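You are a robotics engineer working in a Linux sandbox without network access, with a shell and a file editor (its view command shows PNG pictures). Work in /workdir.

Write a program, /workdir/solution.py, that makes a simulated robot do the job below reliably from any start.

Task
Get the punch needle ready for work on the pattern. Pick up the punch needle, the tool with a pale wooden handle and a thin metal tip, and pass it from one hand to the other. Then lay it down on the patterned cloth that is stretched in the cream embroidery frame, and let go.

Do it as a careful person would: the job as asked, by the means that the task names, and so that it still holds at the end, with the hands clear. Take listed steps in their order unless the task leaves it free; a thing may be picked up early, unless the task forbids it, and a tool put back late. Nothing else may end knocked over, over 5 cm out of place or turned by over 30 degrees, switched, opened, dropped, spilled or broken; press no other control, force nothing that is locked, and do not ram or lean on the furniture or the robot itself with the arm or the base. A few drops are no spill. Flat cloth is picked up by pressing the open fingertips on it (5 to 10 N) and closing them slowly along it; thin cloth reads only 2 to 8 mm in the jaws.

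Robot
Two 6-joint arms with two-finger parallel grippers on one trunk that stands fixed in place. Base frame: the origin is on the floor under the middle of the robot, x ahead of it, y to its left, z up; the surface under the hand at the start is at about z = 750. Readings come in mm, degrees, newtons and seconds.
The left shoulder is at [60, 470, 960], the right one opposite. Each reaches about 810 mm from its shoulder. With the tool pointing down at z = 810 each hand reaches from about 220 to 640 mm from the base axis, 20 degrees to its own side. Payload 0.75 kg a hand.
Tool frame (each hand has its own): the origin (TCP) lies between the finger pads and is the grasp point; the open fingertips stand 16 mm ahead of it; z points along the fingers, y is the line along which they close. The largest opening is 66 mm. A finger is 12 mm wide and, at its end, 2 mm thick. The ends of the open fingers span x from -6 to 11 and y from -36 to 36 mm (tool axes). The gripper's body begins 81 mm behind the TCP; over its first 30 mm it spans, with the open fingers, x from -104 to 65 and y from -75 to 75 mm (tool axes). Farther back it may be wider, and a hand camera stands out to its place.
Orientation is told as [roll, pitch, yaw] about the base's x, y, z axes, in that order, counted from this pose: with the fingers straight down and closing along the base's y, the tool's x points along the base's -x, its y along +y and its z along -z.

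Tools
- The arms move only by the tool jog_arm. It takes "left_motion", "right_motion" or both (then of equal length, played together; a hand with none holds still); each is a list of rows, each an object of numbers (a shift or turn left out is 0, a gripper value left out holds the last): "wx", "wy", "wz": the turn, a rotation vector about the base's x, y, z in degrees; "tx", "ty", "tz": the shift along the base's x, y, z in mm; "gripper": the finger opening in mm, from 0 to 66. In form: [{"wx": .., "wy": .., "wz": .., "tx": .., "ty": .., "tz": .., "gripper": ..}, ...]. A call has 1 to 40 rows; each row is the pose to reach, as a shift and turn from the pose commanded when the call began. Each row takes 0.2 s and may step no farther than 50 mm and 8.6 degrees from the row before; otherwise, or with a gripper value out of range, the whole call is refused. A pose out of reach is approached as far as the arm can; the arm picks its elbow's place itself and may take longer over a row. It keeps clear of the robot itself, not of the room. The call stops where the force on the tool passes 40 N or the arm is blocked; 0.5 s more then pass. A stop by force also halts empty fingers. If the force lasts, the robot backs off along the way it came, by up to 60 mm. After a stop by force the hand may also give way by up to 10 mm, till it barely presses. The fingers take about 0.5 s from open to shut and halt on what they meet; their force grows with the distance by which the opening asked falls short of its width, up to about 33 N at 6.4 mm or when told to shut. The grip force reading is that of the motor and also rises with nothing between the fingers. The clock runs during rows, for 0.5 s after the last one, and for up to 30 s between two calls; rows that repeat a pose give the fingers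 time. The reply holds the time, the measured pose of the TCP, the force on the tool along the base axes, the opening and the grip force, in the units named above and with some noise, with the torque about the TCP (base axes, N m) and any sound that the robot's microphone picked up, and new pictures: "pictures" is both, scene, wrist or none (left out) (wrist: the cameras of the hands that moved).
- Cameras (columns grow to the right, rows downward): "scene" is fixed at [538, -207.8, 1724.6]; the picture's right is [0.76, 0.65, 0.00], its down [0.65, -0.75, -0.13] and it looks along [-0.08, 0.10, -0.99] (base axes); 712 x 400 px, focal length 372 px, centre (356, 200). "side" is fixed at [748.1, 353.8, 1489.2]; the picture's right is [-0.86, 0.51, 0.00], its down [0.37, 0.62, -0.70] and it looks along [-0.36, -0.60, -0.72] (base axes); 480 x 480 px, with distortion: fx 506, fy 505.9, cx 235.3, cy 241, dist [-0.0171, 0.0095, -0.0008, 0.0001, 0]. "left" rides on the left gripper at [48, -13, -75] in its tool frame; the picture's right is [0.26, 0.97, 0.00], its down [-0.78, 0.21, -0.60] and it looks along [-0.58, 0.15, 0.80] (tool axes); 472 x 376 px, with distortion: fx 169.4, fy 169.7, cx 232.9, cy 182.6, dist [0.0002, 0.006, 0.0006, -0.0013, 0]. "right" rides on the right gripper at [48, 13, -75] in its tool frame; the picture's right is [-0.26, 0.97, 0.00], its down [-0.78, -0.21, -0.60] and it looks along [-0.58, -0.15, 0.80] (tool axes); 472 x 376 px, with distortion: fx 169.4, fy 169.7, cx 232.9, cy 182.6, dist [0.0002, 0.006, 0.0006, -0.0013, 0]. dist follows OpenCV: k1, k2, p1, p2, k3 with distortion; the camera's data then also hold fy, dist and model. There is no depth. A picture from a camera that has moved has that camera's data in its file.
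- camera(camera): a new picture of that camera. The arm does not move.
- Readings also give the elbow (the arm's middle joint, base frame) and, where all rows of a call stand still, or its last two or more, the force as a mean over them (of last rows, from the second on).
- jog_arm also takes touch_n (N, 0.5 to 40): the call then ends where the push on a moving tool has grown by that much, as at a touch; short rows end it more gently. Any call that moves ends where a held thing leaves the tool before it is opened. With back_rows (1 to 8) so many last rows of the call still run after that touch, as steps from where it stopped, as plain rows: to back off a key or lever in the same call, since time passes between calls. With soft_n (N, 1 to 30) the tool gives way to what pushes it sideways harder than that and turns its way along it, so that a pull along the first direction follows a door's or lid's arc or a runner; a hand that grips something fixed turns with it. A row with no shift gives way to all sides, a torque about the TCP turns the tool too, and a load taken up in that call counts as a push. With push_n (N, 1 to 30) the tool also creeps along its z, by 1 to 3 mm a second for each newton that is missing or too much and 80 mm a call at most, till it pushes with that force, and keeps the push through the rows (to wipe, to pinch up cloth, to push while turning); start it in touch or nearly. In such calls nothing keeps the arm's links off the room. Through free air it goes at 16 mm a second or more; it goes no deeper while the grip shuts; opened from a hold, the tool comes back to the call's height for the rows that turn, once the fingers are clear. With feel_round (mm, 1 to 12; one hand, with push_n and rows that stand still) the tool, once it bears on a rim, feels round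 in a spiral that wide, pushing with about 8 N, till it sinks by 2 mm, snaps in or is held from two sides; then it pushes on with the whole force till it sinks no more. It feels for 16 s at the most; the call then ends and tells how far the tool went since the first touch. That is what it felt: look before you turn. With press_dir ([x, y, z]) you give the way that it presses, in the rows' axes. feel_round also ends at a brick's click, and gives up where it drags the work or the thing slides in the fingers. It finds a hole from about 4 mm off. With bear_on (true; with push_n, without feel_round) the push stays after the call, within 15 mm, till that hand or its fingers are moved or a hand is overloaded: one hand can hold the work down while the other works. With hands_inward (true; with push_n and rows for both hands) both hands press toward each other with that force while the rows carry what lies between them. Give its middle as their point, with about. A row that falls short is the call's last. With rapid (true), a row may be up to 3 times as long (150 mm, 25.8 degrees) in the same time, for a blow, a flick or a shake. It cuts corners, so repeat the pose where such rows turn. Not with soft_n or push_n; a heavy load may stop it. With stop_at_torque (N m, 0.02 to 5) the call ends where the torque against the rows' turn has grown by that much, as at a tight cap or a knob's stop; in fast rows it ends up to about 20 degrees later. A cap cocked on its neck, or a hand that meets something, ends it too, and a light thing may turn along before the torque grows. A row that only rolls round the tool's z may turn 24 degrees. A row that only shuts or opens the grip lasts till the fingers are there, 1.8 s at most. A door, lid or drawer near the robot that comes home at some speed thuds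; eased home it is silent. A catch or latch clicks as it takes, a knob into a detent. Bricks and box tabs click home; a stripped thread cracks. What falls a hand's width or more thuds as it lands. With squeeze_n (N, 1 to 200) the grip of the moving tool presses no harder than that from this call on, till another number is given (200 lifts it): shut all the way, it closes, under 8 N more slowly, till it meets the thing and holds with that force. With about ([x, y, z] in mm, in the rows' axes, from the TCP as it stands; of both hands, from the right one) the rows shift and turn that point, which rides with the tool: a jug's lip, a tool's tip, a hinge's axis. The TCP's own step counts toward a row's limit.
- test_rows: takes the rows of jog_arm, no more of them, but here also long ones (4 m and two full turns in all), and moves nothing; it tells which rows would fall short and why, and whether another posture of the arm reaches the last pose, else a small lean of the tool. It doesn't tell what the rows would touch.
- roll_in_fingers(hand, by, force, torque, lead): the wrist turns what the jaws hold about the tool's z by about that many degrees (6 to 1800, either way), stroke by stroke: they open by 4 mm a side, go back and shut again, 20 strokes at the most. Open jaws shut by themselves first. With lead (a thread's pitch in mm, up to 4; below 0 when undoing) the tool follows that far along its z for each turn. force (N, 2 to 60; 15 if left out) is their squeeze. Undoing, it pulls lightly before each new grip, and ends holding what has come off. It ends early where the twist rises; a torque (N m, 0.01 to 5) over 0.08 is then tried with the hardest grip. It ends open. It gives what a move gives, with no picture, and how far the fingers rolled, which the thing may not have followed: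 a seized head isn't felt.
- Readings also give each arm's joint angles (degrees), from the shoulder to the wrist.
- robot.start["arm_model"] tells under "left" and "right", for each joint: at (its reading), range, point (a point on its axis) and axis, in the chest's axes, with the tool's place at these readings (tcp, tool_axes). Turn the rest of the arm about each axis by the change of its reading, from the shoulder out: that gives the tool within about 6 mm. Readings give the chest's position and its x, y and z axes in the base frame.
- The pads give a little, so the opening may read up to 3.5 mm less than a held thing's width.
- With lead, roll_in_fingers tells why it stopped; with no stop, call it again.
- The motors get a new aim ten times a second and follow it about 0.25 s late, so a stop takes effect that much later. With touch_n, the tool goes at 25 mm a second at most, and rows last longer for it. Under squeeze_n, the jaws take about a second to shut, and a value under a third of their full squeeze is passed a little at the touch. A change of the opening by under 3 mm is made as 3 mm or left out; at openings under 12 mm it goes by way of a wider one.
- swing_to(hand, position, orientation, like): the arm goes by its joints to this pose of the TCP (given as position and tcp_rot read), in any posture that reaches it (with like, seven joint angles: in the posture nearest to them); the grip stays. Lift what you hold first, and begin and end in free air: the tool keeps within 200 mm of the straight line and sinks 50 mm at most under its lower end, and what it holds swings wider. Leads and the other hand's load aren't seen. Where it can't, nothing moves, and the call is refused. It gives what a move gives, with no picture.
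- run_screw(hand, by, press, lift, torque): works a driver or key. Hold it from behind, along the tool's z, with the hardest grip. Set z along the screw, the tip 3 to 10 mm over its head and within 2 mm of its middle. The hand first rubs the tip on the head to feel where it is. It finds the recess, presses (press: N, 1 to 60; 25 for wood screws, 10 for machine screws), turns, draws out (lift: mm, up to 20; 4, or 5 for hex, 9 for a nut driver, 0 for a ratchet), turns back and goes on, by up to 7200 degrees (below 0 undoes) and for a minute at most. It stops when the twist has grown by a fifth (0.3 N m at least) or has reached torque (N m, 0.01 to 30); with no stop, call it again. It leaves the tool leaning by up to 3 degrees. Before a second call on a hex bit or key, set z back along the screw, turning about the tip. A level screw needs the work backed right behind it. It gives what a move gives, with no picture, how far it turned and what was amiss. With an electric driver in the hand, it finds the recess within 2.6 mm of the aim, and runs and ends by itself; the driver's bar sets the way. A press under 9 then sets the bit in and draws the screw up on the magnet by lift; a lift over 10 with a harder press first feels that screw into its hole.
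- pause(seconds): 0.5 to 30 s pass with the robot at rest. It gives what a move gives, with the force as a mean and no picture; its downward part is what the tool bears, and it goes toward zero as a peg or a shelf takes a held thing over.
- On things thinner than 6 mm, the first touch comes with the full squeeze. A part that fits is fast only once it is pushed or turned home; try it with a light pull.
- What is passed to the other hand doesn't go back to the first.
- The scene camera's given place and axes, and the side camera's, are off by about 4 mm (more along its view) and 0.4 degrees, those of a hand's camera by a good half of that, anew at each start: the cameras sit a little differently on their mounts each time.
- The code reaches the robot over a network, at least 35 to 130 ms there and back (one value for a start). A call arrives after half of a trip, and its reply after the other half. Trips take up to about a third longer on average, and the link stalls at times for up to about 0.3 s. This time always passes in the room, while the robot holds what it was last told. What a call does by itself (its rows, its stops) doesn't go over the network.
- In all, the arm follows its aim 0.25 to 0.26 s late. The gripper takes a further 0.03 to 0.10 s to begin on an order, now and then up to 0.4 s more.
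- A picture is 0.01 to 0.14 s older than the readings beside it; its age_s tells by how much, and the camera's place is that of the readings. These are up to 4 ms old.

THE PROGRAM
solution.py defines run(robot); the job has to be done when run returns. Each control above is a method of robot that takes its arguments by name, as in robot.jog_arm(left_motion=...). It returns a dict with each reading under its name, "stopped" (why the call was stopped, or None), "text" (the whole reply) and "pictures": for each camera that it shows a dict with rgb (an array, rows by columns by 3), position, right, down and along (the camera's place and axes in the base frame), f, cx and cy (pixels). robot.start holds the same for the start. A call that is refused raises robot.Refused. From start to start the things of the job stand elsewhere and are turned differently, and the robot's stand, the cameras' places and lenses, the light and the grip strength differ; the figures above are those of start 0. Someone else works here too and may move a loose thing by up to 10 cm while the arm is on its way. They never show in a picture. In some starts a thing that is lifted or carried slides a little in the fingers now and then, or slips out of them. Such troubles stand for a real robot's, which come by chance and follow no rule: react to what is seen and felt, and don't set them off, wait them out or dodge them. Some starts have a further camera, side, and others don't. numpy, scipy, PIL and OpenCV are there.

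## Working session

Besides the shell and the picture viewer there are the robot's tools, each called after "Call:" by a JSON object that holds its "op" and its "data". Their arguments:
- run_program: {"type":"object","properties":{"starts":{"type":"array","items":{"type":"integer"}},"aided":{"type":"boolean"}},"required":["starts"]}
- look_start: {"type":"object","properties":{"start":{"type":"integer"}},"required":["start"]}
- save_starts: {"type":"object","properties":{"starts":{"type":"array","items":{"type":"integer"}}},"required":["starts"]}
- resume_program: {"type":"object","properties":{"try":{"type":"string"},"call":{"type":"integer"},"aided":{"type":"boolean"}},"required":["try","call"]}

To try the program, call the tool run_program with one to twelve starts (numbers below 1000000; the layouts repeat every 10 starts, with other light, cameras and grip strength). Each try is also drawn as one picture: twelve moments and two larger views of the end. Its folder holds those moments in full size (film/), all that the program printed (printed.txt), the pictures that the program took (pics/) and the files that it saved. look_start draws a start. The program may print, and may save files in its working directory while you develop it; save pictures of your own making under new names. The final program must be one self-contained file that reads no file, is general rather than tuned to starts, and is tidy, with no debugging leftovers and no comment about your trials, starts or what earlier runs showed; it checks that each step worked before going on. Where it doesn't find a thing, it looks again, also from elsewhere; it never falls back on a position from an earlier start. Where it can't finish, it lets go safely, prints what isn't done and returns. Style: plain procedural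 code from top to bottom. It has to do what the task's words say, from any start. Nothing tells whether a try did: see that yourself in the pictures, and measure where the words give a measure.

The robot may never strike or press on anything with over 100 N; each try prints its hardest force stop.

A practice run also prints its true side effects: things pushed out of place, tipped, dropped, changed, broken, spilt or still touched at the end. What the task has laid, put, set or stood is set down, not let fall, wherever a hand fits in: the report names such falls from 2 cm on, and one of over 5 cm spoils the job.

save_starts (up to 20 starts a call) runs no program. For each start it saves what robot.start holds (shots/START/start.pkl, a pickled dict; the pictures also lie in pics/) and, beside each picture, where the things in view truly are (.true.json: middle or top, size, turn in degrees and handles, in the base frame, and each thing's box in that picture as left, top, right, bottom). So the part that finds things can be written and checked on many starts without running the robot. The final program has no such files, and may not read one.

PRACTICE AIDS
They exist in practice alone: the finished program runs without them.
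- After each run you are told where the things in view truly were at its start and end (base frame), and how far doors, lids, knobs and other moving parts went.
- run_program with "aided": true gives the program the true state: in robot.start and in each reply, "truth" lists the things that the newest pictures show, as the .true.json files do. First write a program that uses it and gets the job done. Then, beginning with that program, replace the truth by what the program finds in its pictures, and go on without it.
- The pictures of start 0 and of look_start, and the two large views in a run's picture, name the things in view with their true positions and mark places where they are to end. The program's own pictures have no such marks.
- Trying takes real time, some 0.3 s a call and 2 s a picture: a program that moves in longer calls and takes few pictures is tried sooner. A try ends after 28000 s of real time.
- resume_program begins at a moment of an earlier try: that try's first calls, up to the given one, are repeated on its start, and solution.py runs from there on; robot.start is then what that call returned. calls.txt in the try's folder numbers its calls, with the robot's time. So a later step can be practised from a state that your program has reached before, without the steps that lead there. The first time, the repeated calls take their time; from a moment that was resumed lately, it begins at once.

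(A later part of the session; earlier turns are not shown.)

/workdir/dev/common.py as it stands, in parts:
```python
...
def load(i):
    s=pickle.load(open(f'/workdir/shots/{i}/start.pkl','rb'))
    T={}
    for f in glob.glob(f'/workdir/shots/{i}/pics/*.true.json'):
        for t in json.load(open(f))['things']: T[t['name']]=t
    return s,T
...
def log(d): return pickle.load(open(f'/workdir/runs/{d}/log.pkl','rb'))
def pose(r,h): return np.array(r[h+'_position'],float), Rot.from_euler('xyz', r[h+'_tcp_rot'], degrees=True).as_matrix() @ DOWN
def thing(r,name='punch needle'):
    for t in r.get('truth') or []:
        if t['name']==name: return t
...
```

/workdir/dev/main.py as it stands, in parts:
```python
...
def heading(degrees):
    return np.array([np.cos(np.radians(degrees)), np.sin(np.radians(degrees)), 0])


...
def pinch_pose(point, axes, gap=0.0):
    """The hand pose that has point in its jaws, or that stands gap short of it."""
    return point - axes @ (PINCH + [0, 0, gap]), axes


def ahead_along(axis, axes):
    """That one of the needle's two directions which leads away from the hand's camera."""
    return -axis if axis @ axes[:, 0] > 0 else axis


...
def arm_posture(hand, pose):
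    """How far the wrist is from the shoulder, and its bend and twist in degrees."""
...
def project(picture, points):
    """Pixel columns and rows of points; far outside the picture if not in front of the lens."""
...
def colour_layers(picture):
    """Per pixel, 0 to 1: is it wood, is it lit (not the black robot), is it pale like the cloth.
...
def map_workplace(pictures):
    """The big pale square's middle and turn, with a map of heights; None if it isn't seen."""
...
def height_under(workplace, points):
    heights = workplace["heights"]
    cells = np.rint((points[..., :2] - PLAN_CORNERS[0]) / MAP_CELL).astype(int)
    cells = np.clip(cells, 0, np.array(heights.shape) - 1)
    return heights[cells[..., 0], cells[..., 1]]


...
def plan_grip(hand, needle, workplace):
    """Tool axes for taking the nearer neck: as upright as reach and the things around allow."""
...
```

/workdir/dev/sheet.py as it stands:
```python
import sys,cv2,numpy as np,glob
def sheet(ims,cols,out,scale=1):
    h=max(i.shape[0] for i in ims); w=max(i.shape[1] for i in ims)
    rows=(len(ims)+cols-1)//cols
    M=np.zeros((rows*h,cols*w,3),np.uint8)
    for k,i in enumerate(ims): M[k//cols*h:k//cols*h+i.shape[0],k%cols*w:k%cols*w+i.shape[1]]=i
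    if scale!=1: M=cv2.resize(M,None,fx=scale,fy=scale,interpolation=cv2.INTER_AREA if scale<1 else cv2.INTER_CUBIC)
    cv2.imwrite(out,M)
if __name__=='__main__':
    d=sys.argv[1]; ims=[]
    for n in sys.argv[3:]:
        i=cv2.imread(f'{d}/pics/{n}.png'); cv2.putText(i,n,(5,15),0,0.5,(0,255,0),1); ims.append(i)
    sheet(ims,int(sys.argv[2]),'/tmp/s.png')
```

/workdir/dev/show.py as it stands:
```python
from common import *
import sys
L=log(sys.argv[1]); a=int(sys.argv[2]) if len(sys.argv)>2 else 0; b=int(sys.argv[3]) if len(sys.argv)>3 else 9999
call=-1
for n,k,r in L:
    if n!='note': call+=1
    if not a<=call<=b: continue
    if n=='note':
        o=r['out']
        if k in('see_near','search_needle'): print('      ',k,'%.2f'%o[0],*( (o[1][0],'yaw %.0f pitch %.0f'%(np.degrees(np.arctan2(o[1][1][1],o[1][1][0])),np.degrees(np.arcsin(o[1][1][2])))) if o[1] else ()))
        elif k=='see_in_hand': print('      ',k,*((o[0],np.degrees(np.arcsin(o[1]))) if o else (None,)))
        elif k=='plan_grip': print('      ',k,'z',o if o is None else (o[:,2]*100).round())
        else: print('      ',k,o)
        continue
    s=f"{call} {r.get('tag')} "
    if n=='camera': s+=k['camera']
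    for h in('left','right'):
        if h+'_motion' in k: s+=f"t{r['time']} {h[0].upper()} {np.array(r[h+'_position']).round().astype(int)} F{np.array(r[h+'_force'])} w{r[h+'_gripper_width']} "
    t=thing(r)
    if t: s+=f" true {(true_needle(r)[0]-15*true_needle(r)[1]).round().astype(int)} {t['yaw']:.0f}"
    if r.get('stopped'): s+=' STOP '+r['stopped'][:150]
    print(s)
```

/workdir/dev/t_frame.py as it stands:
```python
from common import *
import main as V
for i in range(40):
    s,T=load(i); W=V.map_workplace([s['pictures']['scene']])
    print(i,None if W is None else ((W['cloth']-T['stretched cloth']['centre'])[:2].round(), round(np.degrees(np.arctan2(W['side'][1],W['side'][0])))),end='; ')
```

Call:
{"op": "run_program", "data": {"starts": [102,1200,2301,3402,4503,5604,16705,27806,138907,249008,550109,861210], "aided": true}}

```text
start 102: the program ran to its end; ended at 84 s after 51 calls; force stops 0; side effects: none; picture: runs/007_start102/film.png
truly, at the start (base frame, mm): punch needle middle [552.0, 162.0, 764.0], turned 34.0 degrees; stretched cloth top [553.0, -314.0, 810.0], turned -90.0 degrees; embroidery frame middle [555.0, -321.0, 787.0], turned -90.0 degrees; white yarn middle [556.0, 213.0, 753.0]; pen pot middle [440.0, 425.0, 799.0], turned -90.0 degrees
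truly, at the end (base frame, mm): punch needle middle [554.0, -313.0, 824.0], turned -1.0 degrees; stretched cloth top [553.0, -315.0, 810.0], turned -90.0 degrees; pen pot middle [440.0, 425.0, 799.0], turned -90.0 degrees; embroidery frame middle [555.0, -321.0, 787.0], turned -90.0 degrees; dial middle [580.0, 425.0, 798.0], turned to 0.0 degrees (shut 0.0, open 355.0); white yarn middle [556.0, 213.0, 753.0]; kitchen timer middle [580.0, 425.0, 767.0], turned -70.0 degrees; yarn skein middle [755.0, 205.0, 798.0], turned -90.0 degrees
truly, parts that move: dial turns from 0 (shut) to 355 (open) degrees: 0 at the start, 0 to 0 on the way, 0 at the end
Done: the needle was passed from hand to hand and lies on the pattern.

start 1200: the program ran to its end; ended at 87 s after 51 calls; force stops 0; side effects: none; picture: runs/007_start1200/film.png
truly, at the start (base frame, mm): punch needle middle [496.0, 45.0, 764.0], turned 151.0 degrees; stretched cloth top [553.0, -264.0, 810.0], turned -90.0 degrees; embroidery frame middle [555.0, -271.0, 787.0], turned -90.0 degrees; white yarn middle [556.0, 263.0, 753.0]
truly, at the end (base frame, mm): punch needle middle [529.0, -288.0, 824.0], turned 178.0 degrees; stretched cloth top [553.0, -264.0, 810.0], turned -90.0 degrees; pen pot middle [440.0, 475.0, 799.0], turned -90.0 degrees; embroidery frame middle [555.0, -271.0, 787.0], turned -90.0 degrees; white yarn middle [556.0, 263.0, 753.0]; dial middle [580.0, 475.0, 798.0], turned to 0.0 degrees (shut 0.0, open 355.0); kitchen timer middle [580.0, 475.0, 767.0], turned -70.0 degrees; yarn skein middle [755.0, 255.0, 798.0], turned -90.0 degrees
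truly, parts that move: dial turns from 0 (shut) to 355 (open) degrees: 0 at the start, 0 to 0 on the way, 0 at the end
Done: the needle was passed from hand to hand and lies on the pattern.

start 2301: the program ran to its end; ended at 80 s after 49 calls; force stops 0; side effects: none; picture: runs/007_start2301/film.png
truly, at the start (base frame, mm): punch needle middle [530.0, 60.0, 764.0], turned -46.0 degrees; stretched cloth top [553.0, -314.0, 810.0], turned -90.0 degrees; embroidery frame middle [555.0, -321.0, 787.0], turned -90.0 degrees; white yarn middle [556.0, 213.0, 753.0]; pen pot middle [440.0, 425.0, 799.0], turned -90.0 degrees
truly, at the end (base frame, mm): punch needle middle [556.0, -323.0, 824.0], turned -1.0 degrees; stretched cloth top [553.0, -315.0, 810.0], turned -90.0 degrees; pen pot middle [440.0, 425.0, 799.0], turned -90.0 degrees; embroidery frame middle [555.0, -321.0, 787.0], turned -90.0 degrees; dial middle [580.0, 425.0, 798.0], turned to 0.0 degrees (shut 0.0, open 355.0); white yarn middle [556.0, 213.0, 753.0]; kitchen timer middle [580.0, 425.0, 767.0], turned -70.0 degrees; yarn skein middle [755.0, 205.0, 798.0], turned -90.0 degrees
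truly, parts that move: dial turns from 0 (shut) to 355 (open) degrees: 0 at the start, 0 to 0 on the way, 0 at the end
Done: the needle was passed from hand to hand and lies on the pattern.

start 3402: the program ran to its end; ended at 88 s after 54 calls; force stops 0; side effects: none; picture: runs/007_start3402/film.png
truly, at the start (base frame, mm): punch needle middle [552.0, 162.0, 764.0], turned 34.0 degrees; stretched cloth top [553.0, -314.0, 810.0], turned -90.0 degrees; embroidery frame middle [555.0, -321.0, 787.0], turned -90.0 degrees; white yarn middle [556.0, 213.0, 753.0]
truly, at the end (base frame, mm): punch needle middle [553.0, -310.0, 824.0], turned -1.0 degrees; stretched cloth top [553.0, -315.0, 810.0], turned -90.0 degrees; pen pot middle [440.0, 425.0, 799.0], turned -90.0 degrees; embroidery frame middle [555.0, -321.0, 787.0], turned -90.0 degrees; dial middle [580.0, 425.0, 798.0], turned to 0.0 degrees (shut 0.0, open 355.0); white yarn middle [556.0, 213.0, 753.0]; kitchen timer middle [580.0, 425.0, 767.0], turned -70.0 degrees; yarn skein middle [755.0, 205.0, 798.0], turned -90.0 degrees
truly, parts that move: dial turns from 0 (shut) to 355 (open) degrees: 0 at the start, 0 to 0 on the way, 0 at the end
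Done: the needle was passed from hand to hand and lies on the pattern.

start 4503: the program ran to its end; ended at 89 s after 50 calls; force stops 0; side effects: none; picture: runs/007_start4503/film.png
truly, at the start (base frame, mm): punch needle middle [431.0, 109.0, 764.0], turned -82.0 degrees; stretched cloth top [503.0, -264.0, 810.0], turned -90.0 degrees; embroidery frame middle [505.0, -271.0, 787.0], turned -90.0 degrees; white yarn middle [506.0, 263.0, 753.0]; marker pen middle [670.0, 69.0, 759.0], turned -90.0 degrees; pen pot middle [390.0, 475.0, 799.0], turned -90.0 degrees
truly, at the end (base frame, mm): punch needle middle [502.0, -276.0, 824.0], turned 2.0 degrees; stretched cloth top [503.0, -264.0, 810.0], turned -90.0 degrees; embroidery frame middle [505.0, -271.0, 787.0], turned -90.0 degrees; pen pot middle [390.0, 475.0, 799.0], turned -90.0 degrees; white yarn middle [506.0, 263.0, 753.0]; dial middle [530.0, 475.0, 798.0], turned to 0.0 degrees (shut 0.0, open 355.0); kitchen timer middle [530.0, 475.0, 767.0], turned -70.0 degrees; yarn skein middle [705.0, 255.0, 798.0], turned -90.0 degrees
truly, parts that move: dial turns from 0 (shut) to 355 (open) degrees: 0 at the start, 0 to 0 on the way, 0 at the end
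Done: the needle was passed from hand to hand and lies on the pattern.

start 5604: the program ran to its end; ended at 85 s after 51 calls; force stops 0; side effects: none; picture: runs/007_start5604/film.png
truly, at the start (base frame, mm): punch needle middle [395.0, 64.0, 764.0], turned 114.0 degrees; stretched cloth top [553.0, -264.0, 810.0], turned -90.0 degrees; embroidery frame middle [555.0, -271.0, 787.0], turned -90.0 degrees; white yarn middle [556.0, 263.0, 753.0]
truly, at the end (base frame, mm): punch needle middle [520.0, -280.0, 824.0], turned -177.0 degrees; stretched cloth top [553.0, -264.0, 810.0], turned -90.0 degrees; pen pot middle [440.0, 475.0, 799.0], turned -90.0 degrees; embroidery frame middle [555.0, -270.0, 787.0], turned -90.0 degrees; white yarn middle [556.0, 263.0, 753.0]; dial middle [580.0, 475.0, 798.0], turned to 0.0 degrees (shut 0.0, open 355.0); kitchen timer middle [580.0, 475.0, 767.0], turned -70.0 degrees; yarn skein middle [755.0, 255.0, 798.0], turned -90.0 degrees
truly, parts that move: dial turns from 0 (shut) to 355 (open) degrees: 0 at the start, 0 to 0 on the way, 0 at the end
Done: the needle was passed from hand to hand and lies on the pattern.

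start 16705: the program ran to its end; ended at 78 s after 48 calls; force stops 0; side effects: none; picture: runs/007_start16705/film.png
truly, at the start (base frame, mm): punch needle middle [475.0, 116.0, 764.0], turned -165.0 degrees; stretched cloth top [553.0, -314.0, 810.0], turned -90.0 degrees; embroidery frame middle [555.0, -321.0, 787.0], turned -90.0 degrees; white yarn middle [556.0, 213.0, 753.0]
truly, at the end (base frame, mm): punch needle middle [513.0, -331.0, 824.0], turned 178.0 degrees; stretched cloth top [553.0, -314.0, 810.0], turned -90.0 degrees; pen pot middle [440.0, 425.0, 799.0], turned -90.0 degrees; embroidery frame middle [555.0, -321.0, 787.0], turned -90.0 degrees; dial middle [580.0, 425.0, 798.0], turned to 0.0 degrees (shut 0.0, open 355.0); white yarn middle [556.0, 213.0, 753.0]; kitchen timer middle [580.0, 425.0, 767.0], turned -70.0 degrees; yarn skein middle [755.0, 205.0, 798.0], turned -90.0 degrees
truly, parts that move: dial turns from 0 (shut) to 355 (open) degrees: 0 at the start, 0 to 0 on the way, 0 at the end
Done: the needle was passed from hand to hand and lies on the pattern.

start 27806: the program ran to its end; ended at 111 s after 62 calls; force stops 0; side effects: none; picture: runs/007_start27806/film.png
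truly, at the start (base frame, mm): punch needle middle [431.0, 126.0, 764.0], turned 160.0 degrees; stretched cloth top [503.0, -314.0, 810.0], turned -90.0 degrees; embroidery frame middle [505.0, -320.0, 787.0], turned -90.0 degrees; white yarn middle [506.0, 213.0, 753.0]; marker pen middle [670.0, 19.0, 759.0], turned -90.0 degrees; pen pot middle [390.0, 425.0, 799.0], turned -90.0 degrees; yarn skein middle [705.0, 205.0, 798.0], turned -90.0 degrees; dial middle [530.0, 425.0, 798.0], turned to 0.0 degrees (shut 0.0, open 355.0); kitchen timer middle [530.0, 425.0, 767.0], turned -70.0 degrees
truly, at the end (base frame, mm): punch needle middle [506.0, -307.0, 824.0], turned -179.0 degrees; stretched cloth top [503.0, -314.0, 810.0], turned -90.0 degrees; embroidery frame middle [505.0, -321.0, 787.0], turned -90.0 degrees; pen pot middle [390.0, 425.0, 799.0], turned -90.0 degrees; white yarn middle [506.0, 213.0, 753.0]; dial middle [530.0, 425.0, 798.0], turned to 0.0 degrees (shut 0.0, open 355.0); kitchen timer middle [530.0, 425.0, 767.0], turned -70.0 degrees
truly, parts that move: dial turns from 0 (shut) to 355 (open) degrees: 0 at the start, 0 to 0 on the way, 0 at the end
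Done: the needle was passed from hand to hand and lies on the pattern.

start 138907: the program ran to its end; ended at 84 s after 50 calls; force stops 0; side effects: none; picture: runs/007_start138907/film.png
truly, at the start (base frame, mm): punch needle middle [444.0, 141.0, 764.0], turned 165.0 degrees; stretched cloth top [503.0, -264.0, 810.0], turned -90.0 degrees; embroidery frame middle [505.0, -271.0, 787.0], turned -90.0 degrees; white yarn middle [506.0, 263.0, 753.0]; marker pen middle [670.0, 69.0, 759.0], turned -90.0 degrees; pen pot middle [390.0, 475.0, 799.0], turned -90.0 degrees; yarn skein middle [705.0, 255.0, 798.0], turned -90.0 degrees; dial middle [530.0, 475.0, 798.0], turned to 0.0 degrees (shut 0.0, open 355.0)
truly, at the end (base frame, mm): punch needle middle [494.0, -278.0, 824.0], turned -177.0 degrees; stretched cloth top [503.0, -264.0, 810.0], turned -90.0 degrees; embroidery frame middle [505.0, -270.0, 787.0], turned -90.0 degrees; pen pot middle [390.0, 475.0, 799.0], turned -90.0 degrees; white yarn middle [506.0, 263.0, 753.0]; dial middle [530.0, 475.0, 798.0], turned to 0.0 degrees (shut 0.0, open 355.0); kitchen timer middle [530.0, 475.0, 767.0], turned -70.0 degrees; yarn skein middle [705.0, 255.0, 798.0], turned -90.0 degrees
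truly, parts that move: dial turns from 0 (shut) to 355 (open) degrees: 0 at the start, 0 to 0 on the way, 0 at the end
Done: the needle was passed from hand to hand and lies on the pattern.

start 249008: the program ran to its end; ended at 88 s after 50 calls; force stops 0; side effects: none; picture: runs/007_start249008/film.png
truly, at the start (base frame, mm): punch needle middle [544.0, 135.0, 764.0], turned 92.0 degrees; stretched cloth top [603.0, -265.0, 810.0], turned -90.0 degrees; white yarn middle [606.0, 263.0, 753.0]; embroidery frame middle [605.0, -271.0, 787.0], turned -90.0 degrees; pen pot middle [490.0, 475.0, 799.0], turned -90.0 degrees
truly, at the end (base frame, mm): punch needle middle [563.0, -277.0, 824.0], turned -175.0 degrees; stretched cloth top [603.0, -264.0, 810.0], turned -90.0 degrees; pen pot middle [490.0, 475.0, 799.0], turned -90.0 degrees; embroidery frame middle [605.0, -270.0, 787.0], turned -90.0 degrees; white yarn middle [606.0, 263.0, 753.0]; dial middle [630.0, 475.0, 798.0], turned to 0.0 degrees (shut 0.0, open 355.0); kitchen timer middle [630.0, 475.0, 767.0], turned -70.0 degrees
truly, parts that move: dial turns from 0 (shut) to 355 (open) degrees: 0 at the start, 0 to 0 on the way, 0 at the end
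Done: the needle was passed from hand to hand and lies on the pattern.

start 550109: the program ran to its end; ended at 82 s after 50 calls; force stops 0; side effects: none; picture: runs/007_start550109/film.png
truly, at the start (base frame, mm): punch needle middle [557.0, 114.0, 764.0], turned 118.0 degrees; stretched cloth top [553.0, -264.0, 810.0], turned -90.0 degrees; embroidery frame middle [555.0, -271.0, 787.0], turned -90.0 degrees; white yarn middle [556.0, 263.0, 753.0]; pen pot middle [440.0, 475.0, 799.0], turned -90.0 degrees; marker pen middle [720.0, 69.0, 759.0], turned -90.0 degrees
truly, at the end (base frame, mm): punch needle middle [514.0, -287.0, 824.0], turned -179.0 degrees; stretched cloth top [553.0, -265.0, 810.0], turned -90.0 degrees; embroidery frame middle [555.0, -271.0, 787.0], turned -90.0 degrees; pen pot middle [440.0, 475.0, 799.0], turned -90.0 degrees; white yarn middle [556.0, 263.0, 753.0]; dial middle [580.0, 475.0, 798.0], turned to 0.0 degrees (shut 0.0, open 355.0); kitchen timer middle [580.0, 475.0, 767.0], turned -70.0 degrees; yarn skein middle [755.0, 255.0, 798.0], turned -90.0 degrees
truly, parts that move: dial turns from 0 (shut) to 355 (open) degrees: 0 at the start, 0 to 0 on the way, 0 at the end
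Done: the needle was passed from hand to hand and lies on the pattern.

start 861210: the program ran to its end; ended at 82 s after 50 calls; force stops 0; side effects: none; picture: runs/007_start861210/film.png
truly, at the start (base frame, mm): punch needle middle [496.0, 45.0, 764.0], turned 151.0 degrees; stretched cloth top [553.0, -264.0, 810.0], turned -90.0 degrees; white yarn middle [556.0, 263.0, 753.0]; embroidery frame middle [555.0, -271.0, 787.0], turned -90.0 degrees; marker pen middle [720.0, 69.0, 759.0], turned -90.0 degrees
truly, at the end (base frame, mm): punch needle middle [518.0, -293.0, 824.0], turned 178.0 degrees; stretched cloth top [553.0, -264.0, 810.0], turned -90.0 degrees; pen pot middle [440.0, 475.0, 799.0], turned -90.0 degrees; embroidery frame middle [556.0, -270.0, 787.0], turned -90.0 degrees; white yarn middle [556.0, 263.0, 753.0]; dial middle [580.0, 475.0, 798.0], turned to 0.0 degrees (shut 0.0, open 355.0); kitchen timer middle [580.0, 475.0, 767.0], turned -70.0 degrees; yarn skein middle [755.0, 255.0, 798.0], turned -90.0 degrees
truly, parts that move: dial turns from 0 (shut) to 355 (open) degrees: 0 at the start, 0 to 0 on the way, 0 at the end
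Done: the needle was passed from hand to hand and lies on the pattern.
```

```bash
cd /workdir/dev; python3 summ.py 007; python3 show.py 007_start27806 0 50
```

```text
start102 t84 F23  S0.88 l0.75 l0.70 l0.64 low(-4,F8,764) H(-14,z0,p-3,w9) H(-14,z0,p-3,w9) r0.44 r0.40 H(17,z6,p10,w17) low(-6,F6,823) S0.81 | Done: the needle was passed 
start1200 t86 F20  S0.83 l0.67 l0.54 l0.41 low(-4,F6,764) H(-21,z-2,p29,w24) H(-15,z-6,p21,w16) r0.43 r0.48 H(24,z8,p3,w11) low(-4,F10,817) S0.69 | Done: the needle was passed 
start2301 t80 F23  S0.91 l0.71 l0.65 l0.61 low(-5,F7,764) H(-23,z2,p17,w12) H(-25,z7,p12,w12) r0.46 r0.41 H(22,z5,p3,w17) low(-1,F6,821) S0.82 | Done: the needle was passed 
start3402 t88 F23  S0.88 l0.76 l0.70 l0.61 low(-4,F7,764) H(-19,z1,p2,w11) H(-17,z-0,p9,w11) r0.41 r0.39 H(21,z3,p11,w15) low(-8,F3,819) S0.86 | Done: the needle was passed 
start4503 t86 F21  S0.89 l0.79 l0.72 l0.63 low(-1,F8,764) H(-19,z6,p-4,w9) H(-20,z5,p-2,w9) r0.45 r0.41 H(23,z10,p-2,w17) low(-7,F5,819) S0.67 S0.77 | Done: the needle was passed 
start5604 t85 F21  S0.84 l0.81 l0.80 l0.80 low(-6,F6,764) H(-22,z4,p-1,w15) H(-22,z6,p-1,w15) r0.54 r0.52 H(22,z3,p2,w10) low(-5,F13,821) S0.80 | Done: the needle was passed 
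start16705 t78 F25  S0.92 l0.78 l0.75 l0.68 low(-7,F4,764) H(-18,z1,p5,w16) H(-17,z1,p15,w16) r0.53 r0.55 H(24,z4,p-7,w12) low(-3,F7,817) S0.79 | Done: the needle was passed 
start27806 t106 F20  S0.71 l0.84 l0.81 l0.80 low(-7,F5,764) H(-22,z-2,p1,w16) H(-22,z7,p-5,w15) r0.48 r0.35 H(22,z4,p2,w9) low(-9,F7,817) S0.44 S0.45 S0.36 S0.45 S0.45 S0.27 S0.44 S0.44 S0.38 | Done: the needle was passed 
start138907 t84 F24  S0.90 l0.77 l0.77 l0.77 low(-9,F5,764) H(-24,z1,p-3,w15) H(-23,z3,p-1,w16) r0.58 r0.56 H(23,z3,p-5,w10) low(-6,F7,818) S0.82 | Done: the needle was passed 
start249008 t88 F27  S0.81 l0.68 l0.54 l0.45 low(3,F10,764) H(-21,z7,p20,w17) H(-22,z9,p18,w17) r0.45 r0.45 H(24,z6,p5,w11) low(-6,F4,820) S0.79 | Done: the needle was passed 
start550109 t82 F31  S0.89 l0.68 l0.61 l0.55 low(-1,F10,764) H(-21,z3,p21,w17) H(-21,z6,p20,w17) r0.42 r0.51 H(25,z5,p-7,w12) low(-7,F7,819) S0.84 | Done: the needle was passed 
start861210 t80 F24  S0.88 l0.75 l0.64 l0.50 low(0,F7,764) H(-17,z4,p22,w16) H(-18,z6,p22,w16) r0.42 r0.52 H(22,z4,p0,w10) low(-5,F6,820) S0.28 S0.82 | Done: the needle was passed 
0 None  true [445 121 764] 160
1 find_workplace scene true [445 121 764] 160
2 find_workplace side true [445 121 764] 160
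3 move t2.0 R [ 397 -311 1028] F[13.8  7.7  2.6] w66.0  true [445 121 764] 160
4 find_needle scene true [445 121 764] 160
       search_needle 0.71 [444.3 128.8 765.6] yaw 159 pitch 0
       plan_grip z [   0.    0. -100.]
5 pick_up/travel/settle/move t5.9 L [423 134 884] F[-2.1  1.7  3.7] w52.0  true [445 121 764] 160
6 pick_up/see_near left true [445 121 764] 160
       see_near 0.84 [444.2 122.5 772.1] yaw 161 pitch 4
7 pick_up/settle/move t8.7 L [425 132 830] F[-7.9  7.8  2.8] w52.0  true [445 121 764] 160
8 pick_up/see_near left true [445 121 764] 160
       see_near 0.81 [443.6 120.4 769.5] yaw 161 pitch 3
9 pick_up/settle/move t10.9 L [427 128 802] F[ 2.4 -1.5  5.7] w52.0  true [445 121 764] 160
10 pick_up/see_near left true [445 121 764] 160
       see_near 0.80 [443.9 119.4 767.3] yaw 161 pitch 1
11 pick_up/lower/move t12.9 L [425 126 792] F[ 2.2 -1.3  5.4] w38.0  true [445 121 764] 160
12 pick_up/lower/move t14.3 L [424 127 785] F[-8.9 11.1  3.6] w38.0  true [445 121 764] 160
13 pick_up/lower/move t15.6 L [423 126 782] F[-10.2  10.1   4.5] w38.0  true [445 121 764] 160
14 pick_up/lower/move t17.0 L [426 124 778] F[-5.4  4.9  4.4] w38.0  true [445 121 764] 160
15 pick_up/lower/move t18.4 L [426 124 778] F[-1.4  1.2  3.8] w38.0  true [445 121 764] 160
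16 pick_up/lower/move t19.7 L [425 125 773] F[-2.9  1.9  3.7] w38.0  true [445 121 764] 160
17 pick_up/lower/move t21.1 L [425 127 768] F[-1.2  1.5  5.2] w38.0  true [445 121 764] 160
       lower True
18 pick_up/set_jaws t23.1 L [425 127 767] F[-7.3  5.8  3.3] w15.6  true [445 121 764] 160
19 pick_up/settle/move t25.9 L [421 131 854] F[ 0.4 -0.7 -9.2] w15.6  true [440 124 852] 160
20 pick_up/see_in_hand left true [440 124 852] 160
       see_in_hand [-20.1  -2.5  -1.3] [89.4  0.1 -0.6]
21 pass_over/travel/settle/move t30.6 L [374   5 894] F[ 3.1 -1.3  5.2] w15.3  true [402  10 895] -176
22 pass_over/travel/settle/move t32.2 L [364   9 873] F[ 1.3 -3.2  5.6] w15.3  true [393  13 874] -178
23 pass_over/see_in_hand left true [393  13 874] -178
       see_in_hand [-20.4  -1.8   4.7] [84.9 -1.9  4.7]
24 pass_over/travel/settle/move t36.4 R [405 -59 934] F[-10.5 -10.1   0.4] w52.0  true [392  14 873] -178
25 pass_over/see_near right true [392  14 873] -178
       see_near 0.48 [389.7  10.1 874.1] yaw -174 pitch 4
26 pass_over/settle/move t39.2 R [415 -21 908] F[-12.8 -11.    1.2] w52.0  true [392  14 872] -178
27 pass_over/see_near right true [392  14 872] -178
       see_near 0.35 [392.5  13.3 871.1] yaw -177 pitch -1
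28 pass_over/settle/move t42.4 R [418  11 874] F[-9.1 -9.7  4.3] w52.0  true [392  14 871] -178
29 pass_over/set_jaws t44.7 R [416  14 874] F[-3.9 -3.   2.6] w9.6  true [394  16 871] -178
30 pass_over/set_jaws t47.7 L [365  11 871] F[ 0.9 -0.8 -0.1] w66.0  true [394  16 871] -178
31 pass_over/withdraw/settle/move t50.1 L [363  95 879] F[  9.7  -7.5 -10.1] w66.0  true [394  16 871] -178
32  scene true [394  16 871] -178
33  side true [394  16 871] -178
34 lay_down/travel/settle/move t54.3 R [ 542 -305  876] F[-18.6  -6.1  -0.4] w9.4  true [ 519 -304  873] -179
35 lay_down/see_in_hand right true [ 519 -304  873] -179
       see_in_hand [23.7 -1.4  3.8] [88.3  0.4 -1.7]
36 lay_down/settle/move t56.5 R [ 546 -307  861] F[4.6 1.8 5.8] w9.4  true [ 524 -305  858] -179
37 lay_down/lower/move t58.1 R [ 544 -308  852] F[2.7 1.1 5.1] w9.4  true [ 521 -306  849] -179
38 lay_down/lower/move t59.7 R [ 542 -308  842] F[4.1 1.2 4.9] w9.4  true [ 520 -307  839] -179
39 lay_down/lower/move t61.1 R [ 542 -307  837] F[-0.7 -1.7  3.9] w9.4  true [ 520 -305  834] -179
40 lay_down/lower/move t62.5 R [ 543 -306  834] F[-2.1 -1.3  3.4] w9.4  true [ 520 -305  831] -179
41 lay_down/lower/move t63.8 R [ 542 -306  830] F[-6.5 -1.5  3.7] w9.4  true [ 520 -304  828] -179
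42 lay_down/lower/move t65.2 R [ 544 -305  828] F[2.4 0.9 4.8] w9.4  true [ 522 -304  825] -179
43 lay_down/lower/move t66.7 R [ 543 -306  825] F[0.5 1.3 5. ] w9.4  true [ 521 -304  822] -179
44 lay_down/lower/move t68.1 R [ 542 -308  823] F[-14.   -4.9   4.7] w9.4  true [ 520 -306  820] -179
45 lay_down/lower/move t69.5 R [ 543 -307  819] F[-2.3 -0.7  6.9] w9.4  true [ 520 -306  817] -179
       lower True
46 lay_down/set_jaws t72.9 R [ 544 -305  824] F[3.5 2.2 9.2] w41.9  true [ 521 -307  822] -179
47 lay_down/withdraw/settle/move t75.8 R [ 537 -307  926] F[-2.  -1.7 -7.6] w42.1  true [ 521 -307  824] -179
48 lay_down/withdraw/settle/move t77.6 R [ 540 -306  952] F[-0.1  0.3 -8.4] w42.1  true [ 521 -307  824] -179
49 move t81.4 L [ 396  314 1037] F[-3.4  3.5 -5.6] w66.0 t81.4 R [ 400 -312 1046] F[14.3  6.4  3.6] w42.1  true [ 521 -307  824] -179
50 find_needle scene true [ 521 -307  824] -179
       search_needle 0.44 [ 516.5 -299.9  825.3] yaw -179 pitch 0
```

```bash
cd /workdir/dev; cat > t4.py <<'E'
from common import *
import main as V
from sheet import sheet
ims=[]
def crop(p,P,r=40):
    c=project(p,P).astype(int); 
    a=p['rgb'][c[1]-r:c[1]+r,c[0]-r:c[0]+r,::-1]; w=V.colour_layers(p)[c[1]-r:c[1]+r,c[0]-r:c[0]+r,0]
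    return np.vstack([a,np.dstack([w*255]*3).astype(np.uint8)])
for d in ('007_start27806','007_start861210','006_start105','007_start3402'):
    L=log(d); seen=set()
    for j,(n,k,r) in enumerate(L):
        if n=='note' and k=='search_needle' and j>20:
            c=L[j-1][1]['camera']; p=L[j-1][2]['pictures'][c]
            if c in seen: continue
            seen.add(c); t=thing(L[j-1][2]); P=np.array(t['centre']) if t else r['out'][1][0]
            print(d,c,r['out'][0],r['out'][1][0],P); ims.append(crop(p,P))
sheet(ims,8,'/tmp/a.png',2.5)
E
python3 t4.py
```

```text
007_start27806 scene 0.4431821523926544 [ 516.5 -299.9  825.3] [ 506. -307.  824.]
007_start27806 side 0.4460890845129661 [ 516.5 -290.1  824.8] [ 506. -307.  824.]
007_start27806 right 0.3563441507980868 [ 512.4 -313.7  824.4] [ 506. -307.  824.]
007_start861210 scene 0.2796437421070635 [681.3 264.2 763.1] [ 518. -293.  824.]
007_start861210 side 0.8217475673047477 [ 537.5 -302.7  824.9] [ 518. -293.  824.]
006_start105 scene 0.4829178065118104 [ 543.1 -320.7  826.3] [ 543.1 -320.7  826.3]
006_start105 side 0.8355540141161518 [ 542.2 -319.2  825.8] [ 542.2 -319.2  825.8]
007_start3402 scene 0.8565683288657646 [ 530.8 -305.3  825.8] [ 553. -310.  824.]
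```

View /tmp/a.png

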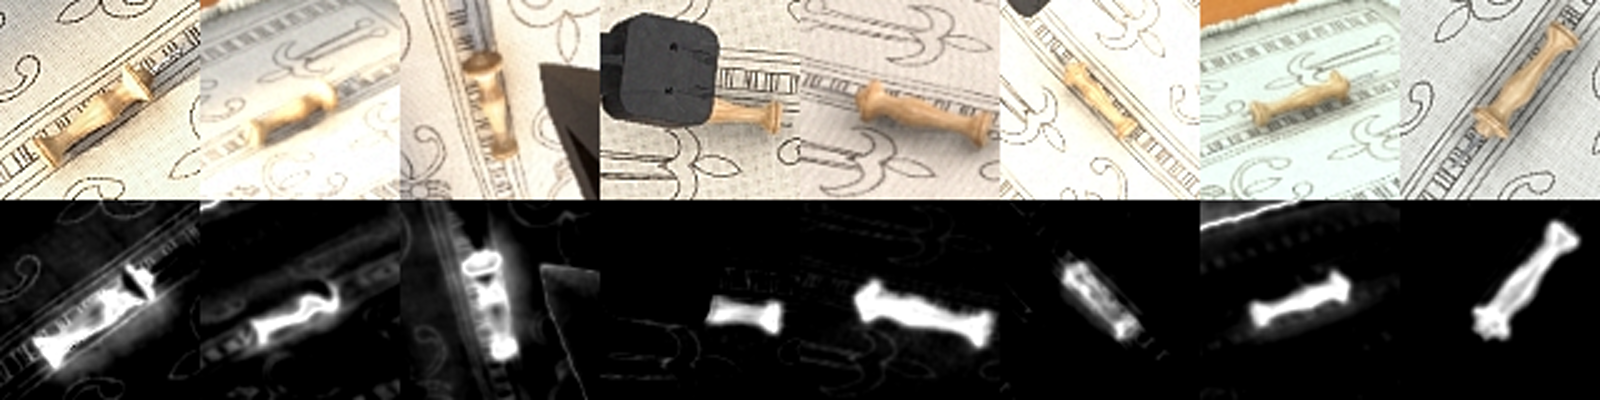

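```bash
cd /workdir/dev; python3 show.py 007_start102 15 33; echo; python3 show.py 007_start1200 14 34; sed -i "s/T\['stretched cloth'\]\['centre'\]/T['embroidery frame']['centre']/" t_frame.py; python3 t_frame.py
```

```text
15 pick_up/lower/move t20.1 L [515 142 773] F[-8.5  4.8  4.3] w38.1  true [540 154 764] 34
16 pick_up/lower/move t21.5 L [516 143 769] F[-8.5  5.1  5.5] w38.1  true [540 154 764] 34
17 pick_up/lower/move t22.8 L [516 144 767] F[-15.4  10.9   8.4] w38.2  true [540 154 764] 34
       lower True
18 pick_up/set_jaws t25.0 L [518 143 764] F[-11.6   7.2   3.3] w9.3  true [533 152 767] 34
19 pick_up/settle/move t27.7 L [514 145 848] F[ 0.5 -0.9 -9.6] w9.3  true [527 153 851] 33
20 pick_up/settle/move t29.5 L [519 142 875] F[ 4.1 -2.9 -7.5] w9.3  true [532 150 878] 33
21 pick_up/see_in_hand left true [532 150 878] 33
       see_in_hand [-11.6  -2.2  -0.6] [-87.1  -1.3  -2.6]
22 pass_over/travel/settle/move t34.0 L [435  10 898] F[-11.3   8.7   6.3] w9.3  true [466  21 901] 9
23 pass_over/travel/settle/move t35.8 L [429  10 874] F[-11.5   8.4   5.4] w9.3  true [460  20 877] 7
24 pass_over/see_in_hand left true [460  20 877] 7
       see_in_hand [-11.6   0.   -0.6] [-87.4  -0.   -2.6]
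25 pass_over/travel/settle/move t40.3 R [464 -52 935] F[-13.9 -11.8   1.6] w52.0  true [460  19 878] 7
26 pass_over/see_near right true [460  19 878] 7
       see_near 0.44 [452.5  16.8 873.2] yaw 10 pitch -4
27 pass_over/settle/move t43.3 R [479 -14 907] F[-16.5 -13.1   1. ] w52.0  true [461  19 878] 7
28 pass_over/see_near right true [461  19 878] 7
       see_near 0.40 [455.5  15.9 874.3] yaw 9 pitch -5
29 pass_over/settle/move t46.1 R [478  17 875] F[-17.5 -14.5   2. ] w52.0  true [460  18 877] 7
30 pass_over/set_jaws t48.7 R [478  17 875] F[-12.8 -12.2   2. ] w17.0  true [460  18 877] 7
31 pass_over/set_jaws t51.2 L [428   9 874] F[-5.3  5.7  3.6] w65.9  true [460  19 878] 7
32 pass_over/withdraw/settle/move t53.6 L [431  94 881] F[ 12.2  -7.9 -10.7] w65.9  true [460  19 877] 7
33  scene true [460  19 877] 7

14 pick_up/lower/move t20.5 L [490  52 779] F[-13.1  15.1   4.4] w38.0  true [509  38 764] 151
15 pick_up/lower/move t21.9 L [489  49 777] F[-3.7  4.5  5.4] w38.0  true [509  38 764] 151
16 pick_up/lower/move t23.3 L [489  47 775] F[-1.6  1.4  4.7] w38.0  true [509  38 764] 151
17 pick_up/lower/move t24.8 L [487  49 772] F[ 0.6 -0.9  4.8] w38.0  true [509  38 764] 151
18 pick_up/lower/move t26.2 L [488  50 770] F[ 2.4 -3.3  6.1] w38.0  true [509  38 764] 151
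       lower True
19 pick_up/set_jaws t28.0 L [487  51 768] F[-6.4  5.4  5.9] w24.1  true [509  39 764] 151
20 pick_up/settle/move t30.8 L [483  56 845] F[-1.3 -0.5 -9.8] w24.1  true [504  44 841] 151
21 pick_up/settle/move t32.6 L [489  50 876] F[-0.4  0.1 -7.9] w24.1  true [511  37 873] 151
22 pick_up/see_in_hand left true [511  37 873] 151
       see_in_hand [-18.5  -0.9   9.7] [ 61.2  -1.3 -28.8]
23 pass_over/travel/settle/move t37.5 L [423  11 904] F[ 3.1 -2.8  6.1] w16.2  true [452  11 903] -175
24 pass_over/travel/settle/move t39.3 L [413  14 874] F[-0.5 -1.5  5.1] w16.2  true [442  13 873] -179
25 pass_over/see_in_hand left true [442  13 873] -179
       see_in_hand [-15.4  -3.1   1. ] [ 68.5  -3.2 -21.2]
26 pass_over/travel/settle/move t43.6 R [435 -49 937] F[-9.9 -8.1  1.5] w51.9  true [442  13 872] -179
27 pass_over/see_near right true [442  13 871] -179
       see_near 0.43 [443.1   8.9 881.7] yaw -179 pitch -8
28 pass_over/settle/move t46.6 R [459 -24 919] F[-15.  -12.1  -0.6] w51.9  true [442  14 871] -179
29 pass_over/see_near right true [442  14 871] -179
       see_near 0.48 [442.7   8.  880.1] yaw -180 pitch -8
30 pass_over/settle/move t49.9 R [464   3 885] F[-13.4 -13.8   2.8] w51.9  true [441  14 870] -179
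31 pass_over/set_jaws t51.9 R [465   4 886] F[-9.6 -9.   1.6] w11.6  true [442  14 870] -180
32 pass_over/set_jaws t54.1 L [413  15 871] F[0.1 0.1 0.9] w66.1  true [442  14 870] -179
33 pass_over/withdraw/settle/move t56.5 L [391  98 878] F[  9.7  -8.3 -10.5] w66.1  true [442  14 870] -179
34  scene true [442  14 870] -179
0 (array([-10.,   0.]), -3); 1 (array([-1.,  6.]), 3); 2 (array([-2., -7.]), 3); 3 (array([-0.,  6.]), -3); 4 (array([4., 6.]), 3); 5 (array([-8.,  2.]), -3); 6 (array([-1.,  1.]), 3); 7 (array([6., 3.]), 3); 8 (array([ 1., -1.]), 3); 9 (array([-3.,  3.]), 3); 10 (array([-10.,   4.]), 3); 11 (array([ 2., -0.]), 3); 12 (array([  5., -20.]), 3); 13 (array([-1.,  1.]), 3); 14 (array([-7.,  7.]), 3); 15 (array([-4.,  2.]), 3); 16 (array([-0.,  0.]), 3); 17 (array([-10.,   9.]), 3); 18 (array([-12.,   6.]), 3); 19 (array([-10.,   6.]), 3); 20 (array([ 1., -1.]), 3); 21 (array([2., 4.]), 3); 22 (array([-3.,  5.]), -3); 23 (array([-7.,  3.]), 3); 24 (array([ 2., -1.]), 3); 25 (array([-6.,  5.]), 3); 26 (array([-8., 13.]), -3); 27 (array([-7.,  1.]), -3); 28 (array([-1.,  3.]), 3); 29 (array([-1., -1.]), 3); 30 (array([-1.,  5.]), 3); 31 (array([ 2., -5.]), 3); 32 (array([ -6., -10.]), 3); 33 (array([-3., -8.]), 3); 34 (array([-9., -4.]), -3); 35 (array([5., 0.]), 3); 36 (array([-6.,  3.]), 3); 37 (array([-2.,  0.]), 3); 38 (array([-11.,   3.]), 3); 39 (array([4., 6.]), 3); 
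```

```bash
cd /workdir/dev; cat > t5.py <<'E'
from common import *
import main as V, sys
import matplotlib; matplotlib.use('Agg')
E
cat > t5.py <<'E'
from common import *
import main as V, sys
rows=[]
for d in sorted(glob.glob('/workdir/runs/00[67]_*')):
    d=os.path.basename(d)
    for n,k,r in log(d):
        if n=='jog_arm':
            for h in ('left','right'):
                if h+'_motion' in k:
                    st,b,t=V.arm_posture(h,pose(r,h)); rows.append((np.linalg.norm(r[h+'_force']),st,b,t,d,h,r['tag'],r[h+'_force']))
rows.sort(reverse=True)
for r in rows[:12]: print('F%.0f st%.0f bend%.0f tw%.0f'%r[:4],*r[4:])
A=np.array([r[:4] for r in rows])
for lo in range(380,570,15):
    m=(A[:,1]>=lo)&(A[:,1]<lo+15)
    if m.any(): print(lo,m.sum(),np.percentile(A[m,0],[50,90,100]))
# taker's reach under the meeting place
for i in (0,1,3,8):
    s,T=load(i); W=V.map_workplace([s['pictures']['scene'],s['pictures']['side']]); mx=np.clip(W['cloth'][0]-115,380,490)
    for y in (-10,15,60):
        o=''
        for yaw in (-30,0,30):
            nd=(np.array([mx,y,764.]),V.heading(yaw)); ax=V.plan_grip('right',nd,W); ah=V.ahead_along(nd[1],ax)
            p=V.pinch_pose(nd[0]-22*ah,ax); st,b,t=V.arm_posture('right',p)
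            corners = np.array([(x, way * yy, z) for way in (1, -1) for x, yy, z in ((0, 40, -10), (-15, 58, -35), (15, 58, -35), (-35, 75, -81), (35, 75, -81),(-104, 30, -81), (65, 30, -81))])
            pts=p[0]+corners@ax.T; room=np.min(pts[:,2]-V.height_under(W,pts))
            o+=f' | yaw{yaw} z{(ax[:,2]*100).round()} st{st:.0f} room{room:.0f}'
        print(W['cloth'][:2].round(),y,o)
E
python3 t5.py
```

```text
F32 st597 bend107 tw-18 006_start109 right lay_down/withdraw/settle/move [-29.4, -9.5, -6.8]
F31 st587 bend101 tw-18 006_start109 right lay_down/travel/settle/move [-29.4, -9.5, -2.6]
F31 st592 bend102 tw-19 007_start550109 right lay_down/withdraw/settle/move [-28.3, -10.0, -7.0]
F29 st560 bend86 tw-19 006_start109 right lay_down/settle/move [27.0, 8.7, -3.3]
F27 st577 bend83 tw-19 007_start249008 right lay_down/travel/settle/move [-25.3, -8.5, 0.0]
F25 st536 bend76 tw-15 007_start16705 right lay_down/lower/move [-23.4, -6.5, 6.9]
F25 st565 bend76 tw-20 006_start108 right lay_down/lower/move [-23.4, -9.4, -1.2]
F25 st575 bend98 tw-22 006_start103 right lay_down/withdraw/settle/move [-22.2, -8.2, -8.5]
F25 st540 bend80 tw-15 007_start16705 right lay_down/settle/move [-24.5, -5.6, -0.2]
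F25 st579 bend89 tw-20 006_start108 right lay_down/withdraw/settle/move [23.1, 8.2, 2.5]
F24 st530 bend71 tw-21 006_start110 right lay_down/lower/move [22.8, 7.4, -3.7]
F24 st561 bend71 tw-20 007_start249008 right lay_down/lower/move [-22.3, -9.0, 0.4]
395 15 [ 7.5 17.6 18. ]
410 39 [ 6.4 14.2 18.7]
425 1 [4.6 4.6 4.6]
440 20 [ 7.5 14.5 15.9]
455 98 [14.4 17.  18.4]
470 28 [12.7 17.  18.6]
485 70 [ 9.5 18.7 21.5]
500 113 [ 9.8 18.7 22.1]
515 201 [ 9.9 19.9 23.6]
530 215 [ 9.2 21.2 25.2]
545 52 [ 9.6 22.7 28.6]
560 33 [ 9.4 20.4 25.2]
[ 555. -267.] -10  | yaw-30 z[ 55. -46. -70.] st619 room18 | yaw0 z[ 71. -45. -54.] st600 room-10 | yaw30 z[ 50. -35. -79.] st617 room-0
[ 555. -267.] 15  | yaw-30 z[ 42.   4. -91.] st560 room9 | yaw0 z[ 57. -21. -79.] st582 room7 | yaw30 z[ 57. -30. -77.] st591 room2
[ 555. -267.] 60  | yaw-30 z[ 29.  32. -90.] st564 room10 | yaw0 z[ 71.  18. -68.] st540 room15 | yaw30 z[ 51.  12. -85.] st559 room8
[ 556. -319.] -10  | yaw-30 z[ 42.   4. -91.] st539 room17 | yaw0 z[ 42.   0. -91.] st536 room28 | yaw30 z[ 22.  13. -97.] st529 room13
[ 556. -319.] 15  | yaw-30 z[ 25.  25. -94.] st543 room14 | yaw0 z[ 26.  25. -93.] st532 room17 | yaw30 z[ 41.  14. -90.] st527 room24
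[ 556. -319.] 60  | yaw-30 z[ 32.  39. -86.] st549 room6 | yaw0 z[ 42.  31. -85.] st542 room13 | yaw30 z[ 40.  32. -86.] st536 room24
[ 508. -261.] -10  | yaw-30 z[ 43. -55. -72.] st627 room12 | yaw0 z[ 42. -64. -64.] st636 room-6 | yaw30 z[ 43. -40. -81.] st612 room1
[ 508. -261.] 15  | yaw-30 z[ 51. -12. -85.] st561 room17 | yaw0 z[ 64. -32. -69.] st583 room8 | yaw30 z[ 63. -24. -74.] st558 room-3
[ 508. -261.] 60  | yaw-30 z[ 32.  20. -93.] st557 room14 | yaw0 z[ 42.  16. -89.] st547 room17 | yaw30 z[ 44.   8. -89.] st552 room14
[ 610. -271.] -10  | yaw-30 z[ 52. -38. -76.] st628 room22 | yaw0 z[ 57. -35. -74.] st608 room-14 | yaw30 z[ 83. -15. -54.] st545 room-24
[ 610. -271.] 15  | yaw-30 z[ 42.   4. -91.] st587 room9 | yaw0 z[ 50.  -8. -86.] st588 room2 | yaw30 z[ 63. -24. -74.] st598 room2
[ 610. -271.] 60  | yaw-30 z[ 43.  40. -81.] st562 room3 | yaw0 z[ 64.  26. -72.] st554 room12 | yaw30 z[ 69.   9. -72.] st572 room12
```

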